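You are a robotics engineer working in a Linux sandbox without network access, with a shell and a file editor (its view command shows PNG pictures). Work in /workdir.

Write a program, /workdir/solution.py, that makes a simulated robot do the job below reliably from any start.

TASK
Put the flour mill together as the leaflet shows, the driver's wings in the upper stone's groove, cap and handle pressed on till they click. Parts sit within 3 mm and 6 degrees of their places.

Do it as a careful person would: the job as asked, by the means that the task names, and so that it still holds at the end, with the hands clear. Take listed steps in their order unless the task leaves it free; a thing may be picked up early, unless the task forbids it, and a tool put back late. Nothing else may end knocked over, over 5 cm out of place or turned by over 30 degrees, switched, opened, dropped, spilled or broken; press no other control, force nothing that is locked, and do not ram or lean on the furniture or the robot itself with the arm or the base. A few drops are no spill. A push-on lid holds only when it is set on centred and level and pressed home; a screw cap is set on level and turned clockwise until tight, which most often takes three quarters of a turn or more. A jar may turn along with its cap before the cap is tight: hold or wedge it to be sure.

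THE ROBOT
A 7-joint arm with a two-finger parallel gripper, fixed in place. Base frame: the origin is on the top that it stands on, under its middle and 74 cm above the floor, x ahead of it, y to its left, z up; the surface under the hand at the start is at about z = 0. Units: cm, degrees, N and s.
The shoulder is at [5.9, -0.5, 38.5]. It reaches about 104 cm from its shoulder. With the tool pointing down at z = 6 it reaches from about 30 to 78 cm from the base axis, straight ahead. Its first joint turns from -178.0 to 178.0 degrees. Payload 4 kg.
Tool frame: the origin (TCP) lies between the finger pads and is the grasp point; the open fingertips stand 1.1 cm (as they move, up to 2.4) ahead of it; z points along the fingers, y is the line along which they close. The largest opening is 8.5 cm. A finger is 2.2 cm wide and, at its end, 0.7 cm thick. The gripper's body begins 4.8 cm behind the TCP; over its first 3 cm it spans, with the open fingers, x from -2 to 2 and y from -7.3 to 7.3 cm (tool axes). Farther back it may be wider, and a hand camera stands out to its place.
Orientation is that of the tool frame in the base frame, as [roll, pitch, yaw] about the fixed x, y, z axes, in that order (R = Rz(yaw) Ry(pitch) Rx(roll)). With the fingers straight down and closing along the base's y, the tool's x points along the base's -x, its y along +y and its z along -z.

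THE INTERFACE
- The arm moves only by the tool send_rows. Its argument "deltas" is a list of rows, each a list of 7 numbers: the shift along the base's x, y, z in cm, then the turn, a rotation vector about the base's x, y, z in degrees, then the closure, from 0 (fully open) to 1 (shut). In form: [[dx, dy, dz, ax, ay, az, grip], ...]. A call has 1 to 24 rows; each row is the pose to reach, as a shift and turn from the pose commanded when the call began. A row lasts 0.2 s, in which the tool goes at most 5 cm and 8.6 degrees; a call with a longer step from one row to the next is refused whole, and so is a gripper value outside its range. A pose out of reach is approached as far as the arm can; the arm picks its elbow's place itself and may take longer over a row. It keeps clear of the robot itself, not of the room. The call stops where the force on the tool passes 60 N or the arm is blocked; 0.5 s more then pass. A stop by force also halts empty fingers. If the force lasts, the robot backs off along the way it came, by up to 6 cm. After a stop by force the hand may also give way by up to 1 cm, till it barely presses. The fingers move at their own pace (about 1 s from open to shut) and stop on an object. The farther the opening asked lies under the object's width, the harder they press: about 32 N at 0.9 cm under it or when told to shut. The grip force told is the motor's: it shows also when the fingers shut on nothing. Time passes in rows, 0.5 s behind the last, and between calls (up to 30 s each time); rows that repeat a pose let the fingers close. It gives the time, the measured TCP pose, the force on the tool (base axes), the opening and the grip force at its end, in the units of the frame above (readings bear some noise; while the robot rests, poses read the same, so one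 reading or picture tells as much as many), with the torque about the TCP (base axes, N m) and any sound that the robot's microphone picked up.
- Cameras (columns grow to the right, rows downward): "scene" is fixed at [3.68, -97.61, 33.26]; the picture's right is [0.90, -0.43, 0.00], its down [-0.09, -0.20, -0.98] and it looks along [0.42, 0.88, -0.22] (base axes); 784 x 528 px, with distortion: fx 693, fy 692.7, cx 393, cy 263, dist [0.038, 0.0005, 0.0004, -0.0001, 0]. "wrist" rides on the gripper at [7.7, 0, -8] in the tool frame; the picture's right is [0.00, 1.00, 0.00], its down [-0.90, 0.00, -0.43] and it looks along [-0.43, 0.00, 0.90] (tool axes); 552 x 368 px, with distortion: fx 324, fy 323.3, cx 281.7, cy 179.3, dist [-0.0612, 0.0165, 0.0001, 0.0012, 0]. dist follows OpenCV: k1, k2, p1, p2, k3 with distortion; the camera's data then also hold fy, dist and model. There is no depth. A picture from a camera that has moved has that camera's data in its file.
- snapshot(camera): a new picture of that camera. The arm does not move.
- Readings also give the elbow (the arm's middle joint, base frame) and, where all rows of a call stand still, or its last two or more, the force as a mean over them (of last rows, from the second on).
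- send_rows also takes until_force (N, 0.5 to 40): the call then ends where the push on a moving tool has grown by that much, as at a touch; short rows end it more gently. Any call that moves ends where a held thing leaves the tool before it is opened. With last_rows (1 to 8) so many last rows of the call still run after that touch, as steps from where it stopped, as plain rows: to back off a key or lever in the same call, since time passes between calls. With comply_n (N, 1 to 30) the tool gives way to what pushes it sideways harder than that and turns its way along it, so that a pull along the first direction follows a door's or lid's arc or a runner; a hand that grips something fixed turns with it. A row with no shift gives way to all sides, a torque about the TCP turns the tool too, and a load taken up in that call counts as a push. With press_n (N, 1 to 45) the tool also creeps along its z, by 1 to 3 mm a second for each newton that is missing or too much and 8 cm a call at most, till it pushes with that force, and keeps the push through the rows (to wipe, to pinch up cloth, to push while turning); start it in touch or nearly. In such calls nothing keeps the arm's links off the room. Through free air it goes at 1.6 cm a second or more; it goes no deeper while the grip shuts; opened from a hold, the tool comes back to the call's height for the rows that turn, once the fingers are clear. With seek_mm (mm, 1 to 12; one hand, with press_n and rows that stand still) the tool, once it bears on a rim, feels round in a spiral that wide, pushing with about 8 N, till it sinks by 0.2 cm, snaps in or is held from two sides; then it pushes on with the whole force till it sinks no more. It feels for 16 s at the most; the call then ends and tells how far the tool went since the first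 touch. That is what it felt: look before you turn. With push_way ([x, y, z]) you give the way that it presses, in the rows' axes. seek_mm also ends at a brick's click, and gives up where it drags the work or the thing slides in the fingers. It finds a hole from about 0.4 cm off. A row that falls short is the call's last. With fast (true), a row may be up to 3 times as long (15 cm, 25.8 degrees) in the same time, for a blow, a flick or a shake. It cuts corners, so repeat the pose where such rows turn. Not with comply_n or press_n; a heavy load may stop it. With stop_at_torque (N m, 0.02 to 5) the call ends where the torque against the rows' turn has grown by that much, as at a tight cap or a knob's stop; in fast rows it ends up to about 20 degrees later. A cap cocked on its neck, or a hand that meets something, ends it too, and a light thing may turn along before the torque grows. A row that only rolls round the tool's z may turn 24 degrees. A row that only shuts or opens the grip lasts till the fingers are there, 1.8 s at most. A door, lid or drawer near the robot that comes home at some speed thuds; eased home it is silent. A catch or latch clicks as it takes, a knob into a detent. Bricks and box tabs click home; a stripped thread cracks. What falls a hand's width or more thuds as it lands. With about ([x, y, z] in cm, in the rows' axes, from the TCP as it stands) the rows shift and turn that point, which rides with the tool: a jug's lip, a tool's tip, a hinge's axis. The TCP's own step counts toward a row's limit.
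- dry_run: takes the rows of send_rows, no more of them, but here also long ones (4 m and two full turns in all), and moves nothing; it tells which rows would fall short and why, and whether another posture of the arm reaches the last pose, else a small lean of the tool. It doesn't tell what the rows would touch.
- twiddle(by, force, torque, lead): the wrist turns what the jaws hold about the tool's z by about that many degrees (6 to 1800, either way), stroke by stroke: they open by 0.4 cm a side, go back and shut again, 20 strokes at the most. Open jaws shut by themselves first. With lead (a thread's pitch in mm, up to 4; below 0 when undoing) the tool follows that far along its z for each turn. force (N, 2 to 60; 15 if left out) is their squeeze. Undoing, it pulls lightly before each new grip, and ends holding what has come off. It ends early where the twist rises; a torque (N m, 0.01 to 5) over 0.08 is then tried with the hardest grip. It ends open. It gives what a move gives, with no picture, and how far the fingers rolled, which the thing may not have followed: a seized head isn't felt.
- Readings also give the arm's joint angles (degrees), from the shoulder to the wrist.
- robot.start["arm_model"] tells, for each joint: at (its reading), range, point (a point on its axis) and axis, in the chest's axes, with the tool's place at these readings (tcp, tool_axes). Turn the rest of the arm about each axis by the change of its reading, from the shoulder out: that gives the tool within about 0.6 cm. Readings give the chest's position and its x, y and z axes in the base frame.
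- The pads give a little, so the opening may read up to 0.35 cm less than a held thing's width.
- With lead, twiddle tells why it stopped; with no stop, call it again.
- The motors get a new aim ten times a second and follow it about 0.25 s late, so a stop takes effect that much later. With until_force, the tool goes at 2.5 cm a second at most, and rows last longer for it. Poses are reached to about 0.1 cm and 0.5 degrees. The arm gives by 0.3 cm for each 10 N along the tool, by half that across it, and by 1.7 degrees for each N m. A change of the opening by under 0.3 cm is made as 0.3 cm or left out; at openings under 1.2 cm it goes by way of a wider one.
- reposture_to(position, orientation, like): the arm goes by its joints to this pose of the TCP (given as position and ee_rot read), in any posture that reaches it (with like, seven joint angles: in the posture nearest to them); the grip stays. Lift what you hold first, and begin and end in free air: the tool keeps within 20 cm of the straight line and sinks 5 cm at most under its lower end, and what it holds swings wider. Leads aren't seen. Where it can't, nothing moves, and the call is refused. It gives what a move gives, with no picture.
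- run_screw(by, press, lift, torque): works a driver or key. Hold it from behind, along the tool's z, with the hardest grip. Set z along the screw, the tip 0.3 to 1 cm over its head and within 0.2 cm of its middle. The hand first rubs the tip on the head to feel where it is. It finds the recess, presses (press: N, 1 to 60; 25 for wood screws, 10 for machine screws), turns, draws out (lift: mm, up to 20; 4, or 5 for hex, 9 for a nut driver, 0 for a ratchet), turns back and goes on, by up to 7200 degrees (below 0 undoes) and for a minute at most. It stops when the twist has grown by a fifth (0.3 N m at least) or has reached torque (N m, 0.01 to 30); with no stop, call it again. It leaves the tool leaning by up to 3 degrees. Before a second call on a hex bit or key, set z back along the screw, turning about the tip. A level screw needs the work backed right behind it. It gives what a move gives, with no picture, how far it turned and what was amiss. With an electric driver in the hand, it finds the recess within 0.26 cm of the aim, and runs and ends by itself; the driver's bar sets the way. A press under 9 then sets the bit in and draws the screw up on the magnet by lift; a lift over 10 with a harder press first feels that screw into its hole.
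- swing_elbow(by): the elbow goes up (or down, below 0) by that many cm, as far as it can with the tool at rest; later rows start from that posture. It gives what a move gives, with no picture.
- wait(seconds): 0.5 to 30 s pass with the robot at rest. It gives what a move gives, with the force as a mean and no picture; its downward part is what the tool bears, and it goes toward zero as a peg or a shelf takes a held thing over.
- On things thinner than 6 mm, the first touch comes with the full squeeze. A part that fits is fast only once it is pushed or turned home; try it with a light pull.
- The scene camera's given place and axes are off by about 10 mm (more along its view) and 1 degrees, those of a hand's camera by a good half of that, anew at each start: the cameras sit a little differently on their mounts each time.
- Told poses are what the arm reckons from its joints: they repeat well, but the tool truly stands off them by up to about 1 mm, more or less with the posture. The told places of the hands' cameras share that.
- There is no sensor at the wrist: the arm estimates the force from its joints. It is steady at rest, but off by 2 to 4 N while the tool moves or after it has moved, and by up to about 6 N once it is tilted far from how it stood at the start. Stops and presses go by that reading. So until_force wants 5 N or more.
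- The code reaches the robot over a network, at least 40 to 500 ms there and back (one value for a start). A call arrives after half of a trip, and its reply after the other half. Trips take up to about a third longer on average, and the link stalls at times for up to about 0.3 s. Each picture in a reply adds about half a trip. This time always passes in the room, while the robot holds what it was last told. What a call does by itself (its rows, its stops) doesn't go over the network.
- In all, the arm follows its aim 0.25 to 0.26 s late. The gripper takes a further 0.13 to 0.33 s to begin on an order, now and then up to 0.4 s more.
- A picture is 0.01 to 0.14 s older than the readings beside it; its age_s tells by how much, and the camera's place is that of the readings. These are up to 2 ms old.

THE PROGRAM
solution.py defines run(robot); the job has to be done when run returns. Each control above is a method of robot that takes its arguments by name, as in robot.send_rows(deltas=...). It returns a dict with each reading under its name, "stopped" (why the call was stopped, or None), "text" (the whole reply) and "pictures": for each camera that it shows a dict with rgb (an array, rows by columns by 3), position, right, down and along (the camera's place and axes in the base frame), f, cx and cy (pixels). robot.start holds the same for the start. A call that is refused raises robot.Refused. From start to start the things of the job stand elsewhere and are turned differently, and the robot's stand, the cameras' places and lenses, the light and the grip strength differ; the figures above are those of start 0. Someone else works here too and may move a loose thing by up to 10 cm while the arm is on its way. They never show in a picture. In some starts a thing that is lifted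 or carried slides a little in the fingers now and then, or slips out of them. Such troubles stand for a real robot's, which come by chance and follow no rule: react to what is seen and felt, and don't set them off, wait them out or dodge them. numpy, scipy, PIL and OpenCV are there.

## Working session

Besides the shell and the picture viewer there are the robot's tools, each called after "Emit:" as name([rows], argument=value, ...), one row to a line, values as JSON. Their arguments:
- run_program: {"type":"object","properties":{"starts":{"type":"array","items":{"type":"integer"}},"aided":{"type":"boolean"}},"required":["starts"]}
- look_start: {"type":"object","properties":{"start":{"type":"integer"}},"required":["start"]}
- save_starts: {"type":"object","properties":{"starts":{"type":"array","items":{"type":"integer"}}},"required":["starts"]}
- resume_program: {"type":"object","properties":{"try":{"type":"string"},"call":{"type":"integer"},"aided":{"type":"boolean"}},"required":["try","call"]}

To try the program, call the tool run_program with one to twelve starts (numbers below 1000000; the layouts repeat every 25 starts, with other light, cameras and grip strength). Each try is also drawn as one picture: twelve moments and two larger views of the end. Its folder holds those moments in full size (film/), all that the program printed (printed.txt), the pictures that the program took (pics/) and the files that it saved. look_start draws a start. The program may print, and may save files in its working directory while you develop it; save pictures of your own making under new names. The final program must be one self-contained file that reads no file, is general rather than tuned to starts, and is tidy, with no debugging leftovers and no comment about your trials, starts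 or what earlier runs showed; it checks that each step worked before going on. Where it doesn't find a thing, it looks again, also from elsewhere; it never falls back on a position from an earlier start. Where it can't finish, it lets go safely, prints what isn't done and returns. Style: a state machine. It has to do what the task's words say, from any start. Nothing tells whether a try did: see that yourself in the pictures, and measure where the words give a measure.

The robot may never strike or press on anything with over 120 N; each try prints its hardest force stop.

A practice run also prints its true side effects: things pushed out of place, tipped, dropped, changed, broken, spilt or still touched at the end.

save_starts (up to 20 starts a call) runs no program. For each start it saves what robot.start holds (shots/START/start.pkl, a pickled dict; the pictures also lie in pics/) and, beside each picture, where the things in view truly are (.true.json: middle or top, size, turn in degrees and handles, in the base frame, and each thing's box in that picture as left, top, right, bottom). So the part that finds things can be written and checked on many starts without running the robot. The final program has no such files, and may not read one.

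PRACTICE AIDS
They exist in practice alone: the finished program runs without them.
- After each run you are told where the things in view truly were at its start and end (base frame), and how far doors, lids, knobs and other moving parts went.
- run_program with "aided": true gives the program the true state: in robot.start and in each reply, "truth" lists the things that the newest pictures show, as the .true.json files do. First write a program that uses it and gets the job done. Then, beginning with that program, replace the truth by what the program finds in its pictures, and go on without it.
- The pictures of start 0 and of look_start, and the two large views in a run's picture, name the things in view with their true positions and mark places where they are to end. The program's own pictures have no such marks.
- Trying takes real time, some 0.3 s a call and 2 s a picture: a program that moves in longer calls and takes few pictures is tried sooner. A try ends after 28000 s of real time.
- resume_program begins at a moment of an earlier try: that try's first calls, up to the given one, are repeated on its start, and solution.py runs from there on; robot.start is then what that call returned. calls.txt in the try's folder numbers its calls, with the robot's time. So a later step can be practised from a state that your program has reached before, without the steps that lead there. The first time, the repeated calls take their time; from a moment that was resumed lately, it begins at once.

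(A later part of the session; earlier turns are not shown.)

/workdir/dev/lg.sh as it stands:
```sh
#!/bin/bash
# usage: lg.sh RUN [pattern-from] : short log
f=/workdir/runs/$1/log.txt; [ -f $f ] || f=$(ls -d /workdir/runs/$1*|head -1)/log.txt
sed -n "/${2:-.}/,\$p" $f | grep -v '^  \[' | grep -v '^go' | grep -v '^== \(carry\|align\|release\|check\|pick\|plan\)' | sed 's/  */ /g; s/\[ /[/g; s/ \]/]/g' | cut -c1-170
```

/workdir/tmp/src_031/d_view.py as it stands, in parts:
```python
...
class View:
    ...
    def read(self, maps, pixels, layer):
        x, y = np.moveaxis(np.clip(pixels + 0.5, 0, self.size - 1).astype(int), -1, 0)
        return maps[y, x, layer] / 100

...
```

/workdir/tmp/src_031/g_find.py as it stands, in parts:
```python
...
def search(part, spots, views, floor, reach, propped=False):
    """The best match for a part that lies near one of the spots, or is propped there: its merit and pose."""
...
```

```bash
cd /workdir && cat dev/rec.py; grep -n "fell short" runs/031_start7/log.txt | head -5; L=$(grep -n "fell short" runs/031_start7/log.txt | head -1 | cut -d: -f1); sed -n "$((L-25)),$((L+30))p" runs/031_start7/log.txt | cut -c1-220
```

```text
import pickle, time, os
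TN={'housing':'flour mill housing','bed stone':'bed stone','runner stone':'runner stone','hoop':'wooden hoop','hopper':'hopper','driver':'winged driver','bar':'bearing bar','crank':'mill crank','cap':'spindle cap','handle':'crank handle','spring':'short spring','spindle':'spindle','drawer':'flour drawer','leaflet':'flour mill leaflet','board1':'hopper board','board2':'millstone board'}
class Rec:
    """dev proxy: logs calls, keeps pictures with readings"""
    def __init__(s,robot,n=0):
        s._r=robot; s.start=robot.start; s.Refused=robot.Refused; s.n=n; s.last=robot.start; s.log=open('log.txt','w'); s.tag=''; s.truth={t['name']:t for t in robot.start.get('truth',None) or []}; s.pic=None; s.wall={}
    def __getattr__(s,name):
        f=getattr(s._r,name)
        def call(**kw):
            t0=time.time(); o=f(**kw); s.n+=1; s.wall[name]=s.wall.get(name,0)+time.time()-t0
            for t in o.get('truth',[]) or []: s.truth[t['name']]=t
            if name=='snapshot':
                d={k:v for k,v in s.last.items() if k not in('pictures','truth','text')}; d['pictures']=o['pictures']; d['truth']=o.get('truth'); d['tag']=s.tag
                pickle.dump(d,open(f's{s.n:04d}.pkl','wb')); s.pic=s.n
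                s.log.write(f'  [{s.n}] snap\n')
            elif name!='dry_run':
                s.last=o; extra=[l for l in o['text'].split('\n') if l.split(':')[0] not in ('t','position','ee_rot','contact_force','wrist_torque','grip_width','grasp_force','joint angles','elbow','chest position','chest axes',"joints allow a turn about the tool's z of")]
                kk=' '.join(f"{k}={np.round(v,2).tolist()}" if k!='deltas' else f"{len(v)}x{np.round(v[-1],2).tolist()}".replace(' ','') for k,v in kw.items())
                s.log.write(f"  [{s.n}] {name if name!='send_rows' else ''} {kk} p={o['position']} F={o['contact_force']} w={o['grip_width']} q={[round(a) for a in o['joint angles']]} {o['stopped'] or ''} {extra or ''}\n".replace(', ',','))
            s.log.flush()
            return o
        return call
REC=[None]; VERBOSE=False
np.set_printoptions(precision=2,suppress=True,linewidth=200)
def dbg(*a):
    t=' '.join(str(np.round(x,2)) if isinstance(x,(np.ndarray,float,np.floating)) else str(x) for x in a)
    if REC[0]: REC[0].log.write(t+'\n'); REC[0].log.flush()
    elif VERBOSE: print(t)
def err(n,at):
    if at is None: return 'none'
    c=apply(at,PARTS[n].shape.middle); s=f"at {c.round(2)} yaw {heading(at[:3,0]):.1f} tilt {angle(at[:3,2],Z):.1f}"
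    T=REC[0].truth if REC[0] else {}
    ts=[T[TN[k]] for k in ([n] if n!='board' else ['board1','board2']) if TN[k] in T]
    if ts:
        t=min(ts,key=lambda t:np.linalg.norm(c-t['centre'])); d=c-t['centre']; p=PARTS[n].period
        if n=='board': d[2]=0
        s+=f" ERR {d.round(2)} y{wrap(heading(at[:3,0])-t['yaw'],p) if p else 0:.1f} t{angle(at[:3,2],Z)-t['tilt']:.0f}"+(' ***' if np.linalg.norm(d)>0.6 else '')
    return s
def draw(v,items,f=1.0,crop=None,size=330):
    im=np.clip(v.rgb[:,:,::-1],0,255).astype(np.uint8); P=[v.pixels(outline(sh,at,v,4)[0]) for sh,at in items]
    if crop is not None:
        px=np.clip(v.pixels(apply(items[crop][1],items[crop][0].corners)),0,v.size); lo=px.min(0);hi=px.max(0); c=(lo+hi)/2; h=min(max(hi-lo)/2+20,260); s=size/(2*h)
        M=np.array([[s,0,size/2-s*c[0]],[0,s,size/2-s*c[1]]]); im=cv2.warpAffine(im,M,(size,size),flags=cv2.INTER_CUBIC)
    else:
        M=np.array([[f,0,(f-1)/2],[0,f,(f-1)/2]]); im=np.ascontiguousarray(cv2.resize(im,None,fx=f,fy=f,interpolation=cv2.INTER_CUBIC))
    for i,px in enumerate(P):
        for p in px@M[:,:2].T+M[:,2]: cv2.circle(im,tuple(np.round(p*16).astype(int)),11,[(0,255,0),(255,0,255),(255,255,0),(255,0,0)][i%4],-1,cv2.LINE_AA,4)
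    return im
def show(tag,views,shape,at,more=()):
    if not REC[0] or at is None: return
    for k,v in enumerate(views):
        im=draw(v,[(shape,at),*more],crop=0,size=400); cv2.putText(im,f'{REC[0].n} {tag}',(3,14),0,0.5,(0,255,255),1); cv2.imwrite(f'o{REC[0].n:04d}_{tag.replace(" ","_")}_{k}.jpg',im)
def checkpoint(job,state):
    REC[0].log.write(f"  [time] {time.strftime('%T')} cpu {time.process_time():.0f} sim {REC[0].last['t']:.0f} "+' '.join(f'{k} {v:.0f}' for k,v in REC[0].wall.items())+'\n')
    d={k:v for k,v in job.__dict__.items() if k not in('arm','world')}
    for k,v in d.items():
        if isinstance(v,tuple) and hasattr(v,'_fields'): d[k]=('NT',type(v).__name__,tuple(v))
    d['shunned']=[]
    w={k:v for k,v in job.world.__dict__.items() if k!='shapes'}; a={k:v for k,v in job.arm.__dict__.items() if k!='robot'}
    pickle.dump((state,d,w,a,REC[0].truth),open(f'ck{REC[0].n:04d}.pkl','wb'))
def resume(robot):
    state,d,w,a,T=pickle.load(open(f'/workdir/runs/{RESUME[0]}/ck{RESUME[1]:04d}.pkl','rb')); robot.n=RESUME[1]; robot.truth={**T,**robot.truth}
    robot.start={**robot.start,'pictures':{'wrist':dict(position=X,right=X,down=Y,along=Z)}}
    job=Job(robot); job.world.__dict__.update(w); job.arm.__dict__.update(a); job.arm.robot=robot
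    for k,v in d.items(): setattr(job,k,globals()[v[1]](*v[2]) if isinstance(v,tuple) and len(v)==3 and v[0]=='NT' else v)
    if 'step' not in d: job.step=STEPS[len(job.done)]
    if 'experiment' in globals(): return experiment(job,state)
    job.run(RESUME[2] if len(RESUME)>2 else state)
def dev_run(robot):
    import traceback
    robot=REC[0]=Rec(robot)
    try:
        if RESUME: resume(robot)
        elif 'dev_main' in globals(): dev_main(robot)
        else: Job(robot).run()
    except Exception as e:
        dbg('!! CRASH',traceback.format_exc()); print('CRASH',repr(e)[:80])
714:!! setback check stopped on the way: it fell short
754:!! setback locate stopped on the way: it fell short
762:!! setback locate stopped on the way: it fell short
770:!! setback locate stopped on the way: it fell short
778:!! setback locate stopped on the way: it fell short
  [413]  24x[-0.03,-0.0,-3.38,-0.0,0.0,-2.39,1.0] until_force=7.0 p=[52.26,10.4,20.14] F=[-0.6,2.1,-0.8] w=2.07 q=[47,41,45,101,153,-47,-54]  
  [414]  24x[-0.02,-0.0,-3.35,-0.0,0.0,-2.21,1.0] until_force=7.0 p=[52.23,10.45,16.83] F=[0.6,1.6,-0.5] w=2.07 q=[46,44,44,102,150,-44,-54]  
  [415]  17x[-0.0,0.0,-2.37,0.0,0.0,0.0,1.0] until_force=7.0 p=[52.21,10.45,15.39] F=[-0.1,0.5,0.4] w=2.07 q=[45,46,42,103,149,-42,-54] stopped in row 14: the force on the tool changed by as much as was asked; the comman
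  descend False -0.08 [0. 0. 0. 0. 0. 0.] [-0.1  0.5  0.4] 0
== release spring
  [time] 22:50:31 cpu 208 sim 1004 send_rows 668 wait 69 snapshot 48 swing_elbow 18
  [416]  3x[0.0,0.0,0.0,0.0,0.0,0.0,0.52] p=[52.22,10.45,15.39] F=[-0.1,0.7,0.0] w=4.05 q=[45,46,42,103,148,-42,-54]  ['mean force: [-0.02,0.69,0.11]']
  [417]  11x[-0.03,-0.01,8.4,0.0,0.0,0.0,0.52] p=[52.24,10.4,23.8] F=[-0.1,1.1,-0.6] w=4.05 q=[50,39,50,99,155,-53,-57]  
  [418]  3x[0.0,0.0,0.0,0.0,0.0,0.0,0.0] p=[52.25,10.4,23.77] F=[-0.1,0.9,-0.7] w=8.52 q=[50,39,50,99,155,-53,-57]  ['mean force: [-0.1,1.05,-0.74]']
== check spring
  [time] 22:50:37 cpu 208 sim 1011 send_rows 674 wait 69 snapshot 48 swing_elbow 18
go [14.7  51.56 28.22  0.55 14.99 57.89] over 28.22 1
  [419]  16x[3.62,2.61,4.42,0.75,13.64,-43.88,0.0] p=[55.87,13.06,28.26] F=[0.2,0.4,-0.5] w=8.52 q=[38,52,54,65,145,-94,-97]  
  [420] swing_elbow by=4.5 p=[55.87,13.03,28.21] F=[0.9,0.7,0.2] w=8.52 q=[22,45,17,64,169,-87,-114]  
  [421] wait seconds=0.5 p=[55.86,13.03,28.19] F=[1.0,0.8,0.3] w=8.52 q=[22,45,17,64,169,-87,-114]  ['mean force: [0.96,0.75,0.19]']
  [422] snap
go [  7.44  49.35  28.1   14.94   1.35 -39.84] over 28.1 1
  [423]  15x[-0.37,-3.39,-0.05,-2.27,-3.54,-52.34,0.0] p=[55.46,9.58,28.14] F=[-0.1,1.3,0.6] w=8.52 q=[28,43,40,77,148,-81,-145]  
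  [424] swing_elbow by=2.16 p=[55.49,9.6,28.18] F=[-0.2,0.6,0.8] w=8.52 q=[16,39,18,76,162,-76,-156]  
  [425]  15x[-0.59,-3.3,-0.05,2.24,3.69,-52.33,0.0] p=[54.86,6.34,28.11] F=[0.0,1.3,0.0] w=8.52 q=[32,44,61,88,129,-83,-175]  
  [426] swing_elbow by=5.39 p=[54.86,6.35,28.11] F=[0.0,1.3,-0.1] w=8.52 q=[32,44,61,88,130,-83,-175]  ['out of reach,approached as far as the arm can: row 1']
  [427] wait seconds=0.5 p=[54.86,6.35,28.11] F=[0.2,1.4,-0.2] w=8.52 q=[32,44,61,88,130,-83,-175]  ['mean force: [0.0,1.33,-0.14]']
  [428] snap
go [  10.1    43.59   28.22    0.65  -14.99 -117.5 ] over 28.22 1
  [429]  12x[-3.01,0.72,0.06,-4.8,-0.84,-37.63,0.0] p=[53.18,6.68,28.12] F=[0.7,0.7,-0.2] w=8.52 q=[42,75,111,96,100,-118,-175]  ['out of reach,approached as far as the arm can: row 7 (row 7: joint 6,7 at its end (1 is a
!! setback check stopped on the way: it fell short
== recover spring
  [time] 22:50:50 cpu 208 sim 1032 send_rows 681 wait 70 snapshot 49 swing_elbow 21
  [430]  3x[0.0,0.0,0.0,0.0,0.0,0.0,0.0] p=[53.19,6.66,28.14] F=[0.8,0.6,-0.1] w=8.52 q=[42,75,111,96,100,-118,-175]  ['mean force: [0.81,0.57,-0.1]']
== check spring
  [time] 22:50:50 cpu 208 sim 1033 send_rows 682 wait 70 snapshot 49 swing_elbow 21
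go [  7.44  49.35  28.1   14.94   1.35 -39.84] over 28.1 1
  [431]  7x[1.75,-0.29,-0.02,3.34,0.59,19.74,0.0] p=[54.96,6.39,28.07] F=[0.7,1.6,0.6] w=8.52 q=[38,61,89,87,112,-104,-165]  
  [432] swing_elbow by=15.18 p=[54.94,6.39,28.11] F=[1.1,1.3,-0.1] w=8.52 q=[33,46,63,87,128,-85,-175]  ['out of reach,approached as far as the arm can: row 1']
  [433] wait seconds=0.5 p=[54.93,6.39,28.07] F=[1.3,1.1,-0.2] w=8.52 q=[33,46,63,87,128,-85,-175]  ['mean force: [0.98,1.22,-0.21]']
  [434] snap
go [14.37 52.   28.1   0.46 14.99 43.23] over 28.1 1
  [435]  13x[0.8,3.2,0.01,-3.02,-2.28,45.02,0.0] p=[55.67,9.62,28.13] F=[0.8,1.1,0.9] w=8.52 q=[34,47,55,76,139,-87,-146]  
  [436] swing_elbow by=4.54 p=[55.74,9.58,28.12] F=[0.9,1.3,0.9] w=8.52 q=[16,40,18,75,162,-77,-163]  
  [437]  13x[0.59,3.32,0.01,0.75,3.74,45.02,0.0] p=[56.33,12.85,28.1] F=[-0.6,0.6,-0.3] w=8.52 q=[28,48,30,63,161,-89,-123]  
  [438] wait seconds=0.5 p=[56.33,12.86,28.13] F=[-0.7,0.8,-0.3] w=8.52 q=[28,48,30,63,161,-89,-123]  ['mean force: [-0.73,0.69,-0.27]']
  [439] snap
go [ 18.11  46.14  28.1  -14.93   1.44 129.49] over 28.1 1
  [440]  13x[-3.26,0.82,-0.01,2.43,-3.34,44.93,0.0] p=[53.1,13.74,28.04] F=[-0.8,0.4,0.7] w=8.52 q=[44,42,43,80,160,-76,-78]  
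  [441] swing_elbow by=2.51 p=[53.13,13.73,28.06] F=[-0.8,0.3,0.9] w=8.52 q=[33,38,22,79,174,-73,-89]  
  [442]  13x[-3.26,0.62,-0.01,-4.05,0.73,44.93,0.0] p=[49.8,14.34,28.08] F=[-0.9,0.8,1.0] w=8.52 q=[60,38,54,94,163,-63,-38]  
  [443] swing_elbow by=3.49 p=[49.82,14.34,28.11] F=[-1.4,1.1,0.5] w=8.52 q=[52,33,37,94,175,-61,-49]  
  [444] wait seconds=0.5 p=[49.8,14.34,28.09] F=[-1.4,1.1,0.5] w=8.52 q=[52,33,37,94,175,-61,-49]  ['mean force: [-1.33,1.11,0.37]']
  [445] snap
mill [0.53] at [53.37 11.24  3.52] yaw 130.5 tilt 0.0 ERR [ 0.07 -0.06  0.02] y-0.5 t0
spindle [   0.03   -0.03    3.92    0.36   -0.46 -175.85] at [52.41 10.41 11.74] yaw -45.4 tilt 0.4 ERR [ 0.01  0.01 -0.06] y1.6 t0
check 0.45 [0.15 0.23] at [52.33 10.41 14.  ] yaw -64.6 tilt 2.1 ERR [0.03 0.01 0.2 ] y0.0 t2
== locate spring
  [time] 22:51:09 cpu 210 sim 1058 send_rows 690 wait 72 snapshot 51 swing_elbow 25
go [-21.6   69.89  17.19   0.     0.   118.08] over 17.19 1
  [446]  20x[21.14,-40.08,-10.9,15.08,-3.46,-50.68,0.0] p=[70.93,-25.8,17.14] F=[0.3,1.7,0.4] w=8.52 q=[-11,72,47,33,136,-85,-49]  
```

```bash
cd /workdir && cat > dev/flip.py <<'EOF'
import re,sys,glob
for f in sorted(glob.glob('/workdir/runs/0[23]*/log.txt')):
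    L=open(f).read().split('\n'); prev=None; n=0; mn=999
    for i,l in enumerate(L):
        m=re.search(r'q=\[([-\d,]+)\]',l)
        if not m: continue
        q=list(map(int,m.group(1).split(',')))
        if prev and (q[5]<0)!=(prev[5]<0): print(f.split('/')[-2],i+1,prev,q)
        prev=q
EOF
python dev/flip.py
```

```text
031_start7 646 [20, 44, -27, 130, 58, 0, 82] [30, 41, -13, 130, 88, -10, 50]
```

```bash
cd /workdir && sed -n 615,672p runs/031_start7/log.txt | cut -c1-200; grep -l "fell short" runs/0*/log.txt
```

```text
go [  10.14   43.59   26.83    0.65  -14.99 -117.5 ] over 26.83 1
  [369]  21x[-3.92,-2.28,2.49,-10.31,-16.12,-59.78,0.0] p=[48.86,7.67,26.79] F=[-1.7,1.0,-0.4] w=8.52 q=[40,20,40,117,-28,35,-89]  
  [370] wait seconds=0.5 p=[48.87,7.67,26.77] F=[-1.5,1.1,-0.3] w=8.52 q=[40,20,40,117,-28,35,-89]  ['mean force: [-1.61,1.04,-0.35]']
  [371] snap
go [ 10.46  51.43  26.86  -0.57  14.99 -72.82] over 26.86 1
  [372]  18x[7.67,1.69,0.08,-6.27,27.72,45.33,0.0] p=[56.57,9.34,26.86] F=[-0.4,1.8,0.8] w=8.52 q=[24,47,29,66,-18,86,-60]  
  [373] wait seconds=0.5 p=[56.57,9.35,26.89] F=[-0.3,1.7,1.0] w=8.52 q=[24,47,29,66,-18,86,-60]  ['mean force: [-0.31,1.69,0.87]']
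  [374] snap
go [14.41 51.99 26.71  0.46 14.99 43.23] over 26.71 1
  [375]  14x[-0.09,1.81,-0.08,15.17,3.36,57.96,0.0] p=[56.42,11.2,26.84] F=[-0.1,0.7,0.5] w=8.52 q=[18,46,13,65,-9,85,-8]  
  [376]  14x[-0.15,1.82,-0.08,15.15,3.39,57.97,0.0] p=[56.32,13.01,26.71] F=[0.1,1.3,0.8] w=8.52 q=[13,47,-2,64,1,85,42]  
  [377] wait seconds=0.5 p=[56.31,13.01,26.7] F=[0.0,1.3,0.8] w=8.52 q=[13,47,-2,64,1,85,42]  ['mean force: [0.1,1.31,0.78]']
  [378] snap
mill [0.49] at [53.32 11.22  3.52] yaw 130.5 tilt 0.0 ERR [ 0.02 -0.08  0.02] y-0.5 t0
spindle [   0.03   -0.03    3.92    0.49   -0.29 -175.17] at [52.37 10.4  11.74] yaw -44.7 tilt 0.4 ERR [-0.03 -0.   -0.06] y2.3 t0
check 0.41 [0.05 0.02] at [52.36 10.36 11.02] yaw -49.4 tilt 0.4 ERR [-0.04 -0.04  0.02] y-0.4 t0
== locate driver
  [time] 22:48:53 cpu 193 sim 906 send_rows 600 wait 64 snapshot 45 swing_elbow 12
go [57.83 41.24 11.33  0.    0.   44.33] over 11.33 1
  [379]  16x[-28.41,21.91,-15.38,8.87,-12.66,44.35,0.0] p=[27.88,34.96,11.39] F=[-0.2,1.4,0.5] w=8.52 q=[51,41,-10,113,14,28,32]  
  [380] wait seconds=0.5 p=[27.88,34.96,11.38] F=[-0.1,1.4,0.2] w=8.52 q=[51,41,-10,113,14,28,32]  ['mean force: [-0.06,1.39,0.31]']
  [381] snap
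go [ 56.61  41.38  11.33   0.     0.   -74.45] over 11.33 1
  [382]  14x[0.42,-0.21,-0.01,-0.03,-0.15,-60.01,0.0] p=[28.29,34.75,11.36] F=[-0.1,1.2,-0.2] w=8.52 q=[60,40,4,113,-7,26,-8]  
  [383]  14x[0.42,-0.22,-0.01,0.03,-0.08,-60.01,0.0] p=[28.74,34.5,11.38] F=[-0.4,1.7,1.2] w=8.52 q=[71,42,21,114,-28,30,-48]  
  [384] wait seconds=0.5 p=[28.71,34.5,11.37] F=[-0.4,1.7,1.2] w=8.52 q=[71,42,21,114,-28,30,-48]  ['mean force: [-0.41,1.64,1.24]']
  [385] snap
go [ 54.26  38.44  10.71  15.74 -14.22 122.9 ] over 10.71 1
  [386]  17x[-0.09,-1.12,-0.22,7.14,-2.24,64.91,0.0] p=[28.59,33.35,11.15] F=[0.1,1.1,-0.2] w=8.52 q=[47,39,-5,120,-8,17,4]  
  [387]  17x[-0.12,-1.11,-0.22,8.95,-10.23,63.92,0.0] p=[28.54,32.22,10.91] F=[-0.1,0.8,1.0] w=8.52 q=[29,42,-23,125,22,9,45]  
  [388]  17x[-0.14,-1.1,-0.22,10.51,-18.09,61.93,0.0] p=[28.41,31.19,10.69] F=[0.6,0.3,-0.6] w=8.52 q=[20,44,-27,130,58,0,82]  
  [389] swing_elbow by=1.71 p=[28.36,31.1,10.71] F=[1.2,0.9,-0.4] w=8.52 q=[30,41,-13,130,88,-10,50]  
  [390] wait seconds=0.5 p=[28.37,31.15,10.7] F=[0.9,1.1,-0.1] w=8.52 q=[29,41,-13,130,88,-10,50]  ['mean force: [1.08,1.03,-0.19]']
  [391] snap
measure spring 0.58 at [28.26 34.5   2.34] yaw -3.0 tilt 0.0 ERR [-0.04 -0.   -0.26] y0.0 t0
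== plan spring
  [time] 22:49:16 cpu 196 sim 937 send_rows 615 wait 66 snapshot 47 swing_elbow 13
plan 0.2 [-0.14  0.    3.5 ] 0.06 [57.21 41.19  4.26 -2.55  9.67 14.79] 4.06 1.5 [ 12.81  47.48  15.72  -9.74  -2.19 102.66] 4.06 False
== pick spring
  [time] 22:49:26 cpu 206 sim 937 send_rows 615 wait 66 snapshot 47 swing_elbow 13
go [57.21 41.19  9.26 -2.55  9.67 14.79] over 9.26 1
  [392]  17x[-0.01,1.71,-0.72,-17.93,11.57,-50.81,0.0] p=[28.34,32.92,10.02] F=[0.3,0.8,-1.4] w=8.52 q=[71,44,29,119,124,-32,-54]  
  [393] swing_elbow by=1.54 p=[28.35,32.86,9.93] F=[0.1,1.2,-0.8] w=8.52 q=[62,42,16,119,136,-25,-65]  
  [394]  17x[-0.08,1.72,-0.72,-17.28,-2.84,-52.21,0.0] p=[28.25,34.59,9.3] F=[0.3,1.0,1.0] w=8.52 q=[86,54,44,104,138,-50,-129]  
  [395] swing_elbow by=4.45 p=[28.28,34.6,9.32] F=[-0.2,0.8,1.2] w=8.52 q=[67,48,13,104,169,-40,-156]  
  [396]  3x[0.0,0.0,0.0,0.0,0.0,0.0,0.52] p=[28.27,34.59,9.31] F=[-0.6,1.2,1.3] w=4.08 q=[68,48,13,103,169,-40,-157]  ['mean force: [-0.6,1.14,1.18]']
  [397] wait seconds=0.5 p=[28.27,34.59,9.31] F=[-0.8,1.1,1.3] w=4.08 q=[68,48,13,103,169,-40,-157]  ['mean force: [-0.63,1.24,1.19]']
  [398] snap
before pick [0.52] [ 0.06 -0.   -0.   -0.    0.01 -0.02]
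  [399]  3x[0.04,-0.0,-2.02,0.15,0.03,0.04,0.52] until_force=12 p=[28.29,34.57,7.17] F=[-1.4,1.1,0.5] w=4.08 q=[69,50,16,104,164,-38,-152]  
  [400]  10x[-0.0,0.0,-3.0,0.0,0.0,0.0,0.52] until_force=9 p=[28.34,34.55,4.17] F=[-0.3,2.7,1.6] w=4.08 q=[75,56,25,104,148,-38,-139]  
  [401]  3x[0.0,0.0,0.0,0.0,0.0,0.0,1.0] p=[28.34,34.55,4.18] F=[-0.4,2.7,1.8] w=2.12 q=[75,56,25,104,148,-38,-139]  ['mean force: [-0.36,2.61,1.76]']
gripped 2.12 2.06 [ 0.07 -0.   -0.09]
  [402]  10x[0.0,-0.0,6.0,0.0,0.0,0.0,1.0] p=[28.26,34.58,10.24] F=[0.3,1.3,-0.7] w=2.12 q=[78,49,29,104,152,-44,-142]  
== carry spring
  [time] 22:49:49 cpu 206 sim 973 send_rows 634 wait 66 snapshot 47 swing_elbow 15
go [ 12.64  47.51  26.35  -9.51  -3.04 107.66] over 26.35 1
  [403]  18x[14.02,-9.25,8.05,3.12,-0.33,24.16,1.0] p=[42.3,25.3,18.26] F=[-0.5,1.4,1.4] w=2.12 q=[63,41,38,102,157,-50,-100]  
runs/028_start6/log.txt
runs/029_start7/log.txt
runs/031_start7/log.txt
```

```bash
cd /workdir && for r in 028_start6 029_start7; do L=$(grep -n "fell short" runs/$r/log.txt | head -1 | cut -d: -f1); echo $r; grep -c "fell short" runs/$r/log.txt; sed -n "$((L-10)),$((L))p" runs/$r/log.txt | grep -v '\[time' | cut -c1-230; done; grep -h "out of reach" runs/031*/log.txt | grep -v swing_elbow | wc -l;  grep -c "out of reach" runs/031*/log.txt; cat src/h_world.py
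```

```text
028_start6
2
go [ 21.83  62.02  28.87   0.     0.   -52.58] over 28.87 1
  [476]  14x[-17.51,31.09,-0.15,-3.78,14.67,29.03,0.0] p=[63.86,22.65,28.93] F=[-0.5,1.2,1.3] w=8.52 q=[175,-68,95,56,69,98,-83]  ['out of reach,approached as far as the arm can: row 14 (row 14: joint 1 at its end (1 is at the sho
  [477] wait seconds=0.5 p=[63.87,22.65,28.93] F=[-0.6,1.2,1.3] w=8.52 q=[175,-68,95,56,69,98,-83]  ['mean force: [-0.55,1.2,1.34]']
  [478] snap
go [ 40.46  40.6   28.87   0.     0.   -48.62] over 28.87 1
  [479]  11x[-26.94,3.62,-0.04,-0.23,0.2,23.29,0.0] p=[36.93,26.22,28.88] F=[0.5,1.3,1.6] w=8.52 q=[170,-59,83,106,58,87,-106]  
  [480] wait seconds=0.5 p=[36.94,26.24,28.86] F=[0.5,1.4,1.8] w=8.52 q=[170,-59,83,106,58,88,-106]  ['mean force: [0.46,1.41,1.78]']
  [481] snap
go [ 60.47  62.77  28.87   0.     0.   -66.92] over 28.87 1
  [482]  12x[0.06,28.28,0.02,0.08,-0.03,1.61,0.0] p=[37.85,29.7,28.89] F=[-1.7,1.3,-0.5] w=8.52 q=[176,-52,95,100,53,79,-99]  ['out of reach,approached as far as the arm can: row 3 (row 3: joint 1 at its end (1 is at the shoulder)
!! setback locate stopped on the way: it fell short
029_start7
2
  [222] snap
go [ 56.25  37.93  10.81  -0.08  15.   -44.68] over 10.81 1
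  [223]  24x[0.9,-0.12,-0.12,-14.76,-22.55,-100.98,0.0] p=[27.02,31.51,10.84] F=[-1.0,1.0,0.6] w=8.52 q=[66,46,16,105,-15,46,-30]  
  [224]  1x[0.0,-0.0,-0.0,-0.06,-0.09,-0.4,0.0] p=[27.03,31.5,10.84] F=[-1.4,1.1,0.9] w=8.52 q=[66,46,16,105,-15,46,-31]  
  [225] wait seconds=0.5 p=[27.02,31.5,10.84] F=[-1.4,1.1,1.0] w=8.52 q=[66,46,16,105,-15,46,-31]  ['mean force: [-1.5,1.0,1.01]']
  [226] snap
go [  63.22   33.05    9.99  -31.53  -11.43 -141.64] over 12.99 3
  [227]  1x[-0.0,-0.0,2.17,0.0,0.0,0.0,0.0] p=[26.99,31.55,13.06] F=[-0.9,0.0,0.9] w=8.52 q=[68,44,17,104,-15,49,-30]  
  [228]  24x[-3.1,2.08,0.0,15.87,-40.88,-68.92,0.0] p=[24.44,33.36,13.1] F=[-1.2,2.1,0.4] w=8.52 q=[110,46,42,122,-8,22,-133]  ['the forearm leant on something,up to 49 N','hardest press of base,trunk or arm so far: 49 N']
  [229]  10x[-3.1,-4.09,0.0,11.06,-9.57,-14.58,0.0] p=[22.49,31.62,12.98] F=[-0.7,2.6,0.7] w=8.52 q=[114,45,36,128,16,17,-171]  ["out of reach,approached as far as the arm can: row 4 (row 4: the arm would meet the robot's body; sh
LAB !! spring 1 stopped on the way: it fell short
12
runs/031_start0/log.txt:0
runs/031_start1/log.txt:0
runs/031_start11/log.txt:0
runs/031_start12/log.txt:0
runs/031_start2/log.txt:1
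runs/031_start3/log.txt:1
runs/031_start4/log.txt:0
runs/031_start5/log.txt:1
runs/031_start6/log.txt:0
runs/031_start7/log.txt:14
runs/031_start8/log.txt:3
runs/031_start9/log.txt:0


# ----------------------------------------------------------------------------
# What is known to be where, and how much room that leaves the hand
# ----------------------------------------------------------------------------

class World:
    def __init__(self):
        self.shapes = {name: part.shape for name, part in PARTS.items()}
        self.shapes.update(stand=ROBOT_STAND, socket=SOCKET, peg=PEG)
        self.at = {"stand": np.eye(4)}
        self.boards = []
        self.table = np.zeros(PLAN.shape[:2])
        self.unseen_below = 27.0
        self.pile = DECK
        self.wall = (X, math.inf)

    def things(self, *without):
        return [(self.shapes[name], at) for name, at in self.at.items() if name not in without]

    def cloud(self, *without):
        return np.vstack([apply(at, shape.cloud) for shape, at in self.things(*without)])

    def floor(self, points, margin=0.0):
        """The height of the table or board under each point."""
        height = np.zeros(len(points))
        for board in self.boards:
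            local = (points[:, :2] - board[:2, 3]) @ board[:2, :2]
            height[(np.abs(local) < np.array([14, 15]) + margin).all(1)] = BOARD
        return height

    def ledge(self, points, margin=0.0):
        """The height of the floor, or of the mill, on which a loose thing would lie at each point."""
        height = self.floor(points, margin)
        if "housing" in self.at:
            local = (points[:, :2] - self.at["housing"][:2, 3]) @ self.at["housing"][:2, :2]
            height[(np.abs(local + (0, 1.25)) < np.array([8.5, 8.25]) + margin).all(1)] = DECK
            height[np.linalg.norm(local, axis=1) < 5 + margin] = self.pile
        return height

    def ground_of(self, name):
        """The heights on which a thing may lie, as a function like ledge."""
        return self.ledge if self.shapes[name].radius < 10 else lambda points, margin: np.zeros(len(points))

    def height_over_floor(self, points):
        return (points[:, 2] - np.maximum(self.floor(points, 0.4), self.unseen_below)).min()

    def free_plan(self, *without):
        """For each square of the plan, how far it is from the things."""
        free = np.ones(PLAN.shape[:2], np.uint8)
        for shape, at in self.things(*without):
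            squares = np.round(apply(at, shape.corners)[:, 1::-1] - PLAN[0, 0, ::-1]).astype(np.int32)
            cv2.fillConvexPoly(free, cv2.convexHull(squares), 0)
        return cv2.distanceTransform(free, cv2.DIST_L2, 3)

    def gap(self, frame, boxes, cloud):
        """How near boxes that ride with a frame come to the floor or to a cloud of points."""
        corners, (facing, wall) = apply(frame, corners_of(boxes)), self.wall
        return min(cloud_gap(frame, boxes, cloud), self.height_over_floor(corners), wall - (corners @ facing).max())

    def room(self, tool, opening, cloud, held=None):
        """The least gap that the hand, and a thing held at a pose in the tool's frame, leave."""
        facing, wall = self.wall
        gaps = [self.gap(tool, finger_boxes(opening), cloud), self.gap(tool, BODY_BOXES, cloud) - 0.2,
                wall - elbow_for(tool) @ facing - 9.0]
        if held:
            shape, in_hand = held
            gaps.append(self.gap(tool @ in_hand, shape.bounds, cloud))
        return min(gaps)
```

```bash
cd /workdir && dev/lg.sh 031_start1 '== locate bar' | awk '/== locate crank/{c++} {print}' | grep -v '^guide\|^mill\|before pick\|^gripped\|^== insert' | sed -n 12,110p | cut -c1-175
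```

```text
== locate crank
measure crank 0.57 at [35.99 -40.01 2.] yaw 89.3 tilt 90.9 ERR [-0.01 -0.11 -0.] y-0.7 t1
plan 2.1 [-0. 1.97 0.79] 0.0 [-56.29 52.8 4.15 -2.13 -1.56 -34.46] 3.58 0.67 [-76.4 52.49 3.14 0. 0. -13.6] 3.58 True
held 0.49 [0.02 0.03 0.08 0.19 -0.4 -0.62] at [19.12 -47.01 4.52] yaw 89.5 tilt 89.5 ERR [0.02 -0.21 0.12] y-0.5 t0
held 0.58 [-0.01 -0.04 0.06 0.1 -0.29 0.05] at [19. -47.02 2.57] yaw 90.0 tilt 89.7 ERR [0. -0.22 0.17] y-1.0 t-0
 descend False 0.14 [0. 0. 0. 0. 0. 0.] [1.7 -1.2 0.9] 0
== locate crank
measure crank 0.61 at [18.69 -47. 0.79] yaw 90.2 tilt 106.3 ERR [-0.21 -0.2 -0.21] y-0.8 t16
plan 2.7 [-0. 2.27 0.79] 0.61 [-75.98 52.43 3.38 -16.62 0.8 -14.33] 2.88 0.0 [-57.22 52.35 4.44 0. 0. -32.78] 3.58 True
held 0.47 [0.02 0.06 0.05 1.25 -0.31 -0.71] at [35.04 -39.92 5.65] yaw 89.2 tilt 89.9 ERR [0.04 -0.12 -0.05] y-0.8 t-0
held 0.61 [0.02 0.01 0.01 -0.18 0.21 -0.06] at [34.96 -40.04 3.44] yaw 90.2 tilt 90.3 ERR [0.06 -0.14 -0.06] y-0.8 t-1
 descend False -0.07 [0. 0. 0. 0. 0. 0.] [0.7 0.7 0.4] 0
== locate crank
measure crank 0.56 at [34.93 -39.96 2.] yaw 90.3 tilt 89.8 ERR [0.03 -0.06 0.] y-0.7 t-0
plan 2.1 [-0. 1.97 0.79] 0.0 [-57.2 52.22 4.14 -1.11 -2.14 -32.47] 3.58 0.67 [-76.4 52.49 3.14 0. 0. -13.6] 3.58 True
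held 0.49 [0.03 0.04 0.07 -1.68 -0.76 -0.96] at [19.09 -47.04 4.42] yaw 89.1 tilt 89.4 ERR [0.09 -0.14 -0.08] y-0.9 t-1
held 0.58 [-0.01 -0.04 0.09 0.38 -0.85 -0.09] at [19.05 -47.01 2.65] yaw 89.6 tilt 89.0 ERR [0.05 -0.21 0.05] y-1.4 t-2
 descend False 0.15 [0. 0. 0. 0. 0. 0.] [1.2 -0.7 0.2] 0
== locate crank
measure crank 0.61 at [18.67 -47.01 0.77] yaw 90.7 tilt 106.2 ERR [-0.23 -0.11 -0.23] y-0.3 t16
plan 2.7 [-0. 2.27 0.79] 0.68 [-75.97 52.45 3.36 -16.5 0.63 -13.82] 2.88 0.0 [-57.22 52.35 4.44 0. 0. -32.78] 3.58 True
held 0.44 [0.02 0.1 0.08 1.36 -0.4 -0.69] at [35.01 -39.87 5.66] yaw 89.2 tilt 89.8 ERR [0.01 -0.07 -0.04] y-0.8 t-1
held 0.59 [0.03 -0.02 0.12 -2.79 -0.22 -0.04] at [35.14 -40.07 3.38] yaw 89.7 tilt 89.8 ERR [0.14 -0.07 -0.12] y-0.3 t-1
held 0.6 [0.01 -0.02 0.02 -0.25 -0.07 0.14] at [35. -40.04 3.48] yaw 90.3 tilt 89.8 ERR [0.1 -0.14 -0.12] y-0.7 t-1
 descend False 0.04 [0. 0. 0. 0. 0. 0.] [-0.1 -1.5 -0.1] 0
== locate crank
measure crank 0.57 at [34.91 -40.01 1.95] yaw 89.8 tilt 92.2 ERR [0.01 -0.11 -0.05] y-1.2 t2
plan 2.1 [-0. 1.97 0.79] 0.01 [-57.19 52.26 4.13 -3.37 -1.1 -33.05] 3.58 0.67 [-76.4 52.49 3.14 0. 0. -13.6] 3.58 True
held 0.48 [0.02 0.09 0.11 -1.82 -0.44 -0.6] at [19.07 -47. 4.46] yaw 89.5 tilt 89.8 ERR [0.07 -0.1 -0.04] y-0.5 t-0
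held 0.57 [-0. -0.06 0.06 2.16 -0.37 -0.18] at [19. -47.04 2.71] yaw 89.8 tilt 89.8 ERR [-0. -0.14 0.11] y-1.2 t-0
 descend False 0.13 [0. 0. 0. 0. 0. 0.] [0.4 -0.6 0.1] 0
== locate crank
measure crank 0.62 at [18.68 -47. 0.81] yaw 90.3 tilt 107.1 ERR [-0.32 -0.1 -0.19] y-0.7 t17
plan 2.7 [-0. 2.27 0.79] 0.57 [-75.94 52.44 3.41 -17.39 0.89 -14.28] 2.88 0.0 [-57.22 52.35 4.44 0. 0. -32.78] 3.58 True
held 0.46 [0.03 0.09 0.15 0.04 -0.48 -0.91] at [35.06 -39.99 5.59] yaw 89.1 tilt 89.4 ERR [0.06 -0.09 -0.01] y-0.9 t0
held 0.61 [0.02 -0.01 0.04 -0.17 0.15 0.01] at [35.05 -40. 3.51] yaw 90.1 tilt 90.1 ERR [0.05 -0.1 0.01] y-0.9 t1
 descend False 0.09 [0. 0. 0. 0. 0. 0.] [-1. 0.7 1.3] 0
== locate crank
measure crank 0.56 at [34.93 -39.99 1.97] yaw 90.2 tilt 90.3 ERR [0.03 -0.09 -0.03] y-0.8 t0
plan 2.1 [-0. 1.97 0.79] 0.0 [-57.2 52.24 4.12 -1.65 -2.01 -32.58] 3.58 0.67 [-76.4 52.49 3.14 0. 0. -13.6] 3.58 True
held 0.48 [0.03 0.04 0.09 -1.75 -0.58 -0.49] at [19.09 -47.05 4.42] yaw 89.7 tilt 89.6 ERR [-0.01 -0.15 -0.08] y-0.3 t-0
held 0.57 [-0. -0.04 0.06 0.16 -0.3 -0.09] at [19. -47.02 2.56] yaw 89.7 tilt 89.6 ERR [-0. -0.22 -0.04] y-0.3 t-0
 descend False 0.14 [0. 0. 0. 0. 0. 0.] [0.6 1.1 -0.4] 0
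== locate crank
measure crank 0.61 at [18.81 -47.02 0.85] yaw 88.6 tilt 103.0 ERR [-0.19 -0.12 -0.15] y-0.4 t13
plan 2.7 [-0. 2.27 0.79] 0.29 [-76.11 52.41 3.45 -13.44 0.1 -15.68] 2.88 0.0 [-57.22 52.35 4.44 0. 0. -32.78] 3.58 True
held 0.43 [0.02 0.06 0.12 3.85 -0.22 -0.78] at [35.06 -39.96 5.78] yaw 89.3 tilt 90.0 ERR [0.06 -0.06 0.28] y-0.7 t-1
held 0.57 [0.01 -0.03 0.04 -3.43 0.29 -0.14] at [35. -40.03 3.27] yaw 90.0 tilt 90.5 ERR [0.1 -0.13 0.07] y-1.0 t-1
held 0.56 [0.01 -0.02 0.08 -1.76 0.05 -0.06] at [34.98 -40.1 3.48] yaw 90.0 tilt 89.9 ERR [0.08 -0.2 0.08] y-1.0 t-0
 descend False 0.14 [0. 0. 0. 0. 0. 0.] [0.5 -0.8 0.] 0
== locate crank
measure crank 0.57 at [34.94 -39.84 1.99] yaw 90.3 tilt 90.4 ERR [0.04 -0.04 -0.01] y-0.7 t0
plan 2.1 [-0. 1.97 0.79] 0.0 [-57.1 52.13 4.14 -1.69 -1.85 -32.57] 3.58 0.67 [-76.4 52.49 3.14 0. 0. -13.6] 3.58 True
held 0.5 [0.03 0.02 0.07 -1.86 -0.44 -0.54] at [19.06 -47.02 4.38] yaw 89.6 tilt 89.7 ERR [0.06 -0.12 -0.12] y-0.4 t-0
held 0.58 [-0. -0.03 0.08 0.13 -0.32 0.06] at [19.03 -47.01 2.6] yaw 90.2 tilt 89.3 ERR [0.03 -0.21 -0.] y-0.8 t-1
 descend False 0.13 [0. 0. 0. 0. 0. 0.] [-0.1 0.6 1.] 0
== locate crank
measure crank 0.61 at [18.68 -46.99 0.81] yaw 90.0 tilt 106.3 ERR [-0.22 -0.09 -0.19] y-1.0 t16
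plan 2.7 [-0. 2.27 0.79] 0.48 [-75.99 52.41 3.42 -16.71 0.69 -14.46] 2.88 0.0 [-57.22 52.35 4.44 0. 0. -32.78] 3.58 True
!! setback pick it is not in the fingers
== recover crank
== locate crank
measure crank 0.22 at [18. -48.02 1.47] yaw 51.2 tilt 0.0 ERR [2.3 -0.92 -0.03] y-35.8 t0 ***
seek crank 0.56 at [15.7 -47.11 1.49] yaw 87.2 tilt 1.0 ERR [-0. -0.01 -0.01] y0.2 t1
measure crank 0.49 at [15.69 -47.14 1.47] yaw 87.1 tilt 0.0 ERR [-0.01 -0.04 -0.03] y0.1 t0
plan 2.0 [0. 0. 2.95] 0.96 [-79.49 52.02 2.97 0. 0. -13.42] 4.34 0.03 [-13.24 44.57 19.58 -0.02 -0.03 -126.52] 4.34 False
held 0.42 [-0. -0.04 0.11 -1.26 1.63 0.05] at [52.45 -7.64 24.37] yaw 40.6 tilt 1.9 ERR [-0.05 -0.14 -0.03] y-0.4 t2
held 0.5 [-0.04 -0.03 0.07 -0.01 0.03 0.01] at [52.42 -7.62 22.46] yaw 40.6 tilt 0.2 ERR [-0.08 -0.22 0.06] y-0.4 t-2
 descend False 0.2 [0. 0. 0. 0. 0. 0.] [-0.4 1.4 0.9] 0
spindle [-0.04 0.01 3.93 0.19 0.94 0.06] at [49.42 -10.15 11.75] yaw 40.3 tilt 1.0 ERR [0.02 -0.15 -0.05] y0.3 t-0
check 0.5 [0.23 0.03] at [52.61 -7.52 18.1] yaw 40.1 tilt 0.6 ERR [0.01 -0.12 -0.] y0.1 t1
== locate crank
measure cap 0.8 at [73.26 9.73 1.97] yaw -4.9 tilt 0.0 ERR [0.06 -0.07 -0.03] y0.0 t0
plan 1.2 [0. 0. 2.85] 0.4 [8.23 67.96 3.83 -0. 0. 31.84] 4.18 0.27 [-13.24 44.52 21.08 -0.02 -0.03 98.48] 4.18 False
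held 0.53 [-0.03 -0.05 0.07 -0.1 0.16 -0.] at [49.55 -10.08 23.96] yaw 85.1 tilt 0.3 ERR [0.05 0.02 0.06] y0.0 t0
held 0.63 [-0.01 -0.02 -0.03 0.01 -0.07 -0.] at [49.52 -10.1 21.92] yaw 85.1 tilt 0.3 ERR [0.02 -0. 0.02] y0.0 t0
 descend False 0.21 [0. 0. 0. 0. 0. 0.] [-0.9 0.5 0.2] 0
== click cap
 touch 0.24 [-1.1 -0.5 0.8] 0
 press 9 0.22 [-1.7 -0.4 9.1] 0
 press 13 0.2 [-1.8 -0.2 12.8] 0
 press 17 0.18 [-2.8 0. 18.4] 0
 press 21 0.16 [-2.3 -0.2 20.] 0
 press 26 0.1 [-3.6 0.4 26.4] 1
spindle [-0.03 0.01 3.92 0.11 1.19 0.09] at [49.5 -10.12 11.75] yaw 40.4 tilt 1.2 ERR [0.1 -0.02 -0.05] y-0.6 t0
check 0.68 [0.19 0.1] at [49.49 -10.04 19.32] yaw 85.4 tilt 0.5 ERR [0.09 -0.04 0.02] y0.0 t-1
== locate cap
measure handle 0.7 at [81.04 3.07 3.34] yaw -6.2 tilt 0.0 ERR [0.04 -0.13 0.04] y0.0 t0
plan 0.0 [0.07 0. 4.08] 0.06 [2.38 75.05 5.12 -6.24 -7.82 -38.6] 4.6 0.06 [-5.7 49.91 21.5 9.59 2.73 105.99] 4.6 False
!! setback carry stopped on the way: stopped in row 13: the held thing left the tool; the commanded pose is now the measured one
== recover handle
== locate handle
measure handle 0.71 at [74.46 0.45 3.35] yaw -2.0 tilt 0.0 ERR [0.06 -0.05 0.05] y0.0 t0
plan 0.0 [0. 0. 4.08] 0.0 [0.37 68.46 5.13 0. -0. -2.35] 4.6 0.0 [-5.63 49.89 21.51 -0.02 -0.02 -119.08] 4.6 False
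held 0.44 [0.08 0.07 0.01 -0.12 0. 0.] at [55.85 -4.79 25.15] yaw -124.5 tilt 0.4 ERR [0.05 -0.09 0.05] y0.0 t0
held 0.53 [0.01 -0. 0. 0.04 0.15 -0.01] at [55.86 -4.88 23.12] yaw -125.0 tilt 0.2 ERR [0.06 -0.08 0.02] y0.0 t0
 descend False 0.18 [0. 0. 0. 0. 0. 0.] [0.2 0.1 1.9] 1
== click handle
 touch 0.18 [0.3 1. 2.] 1
```

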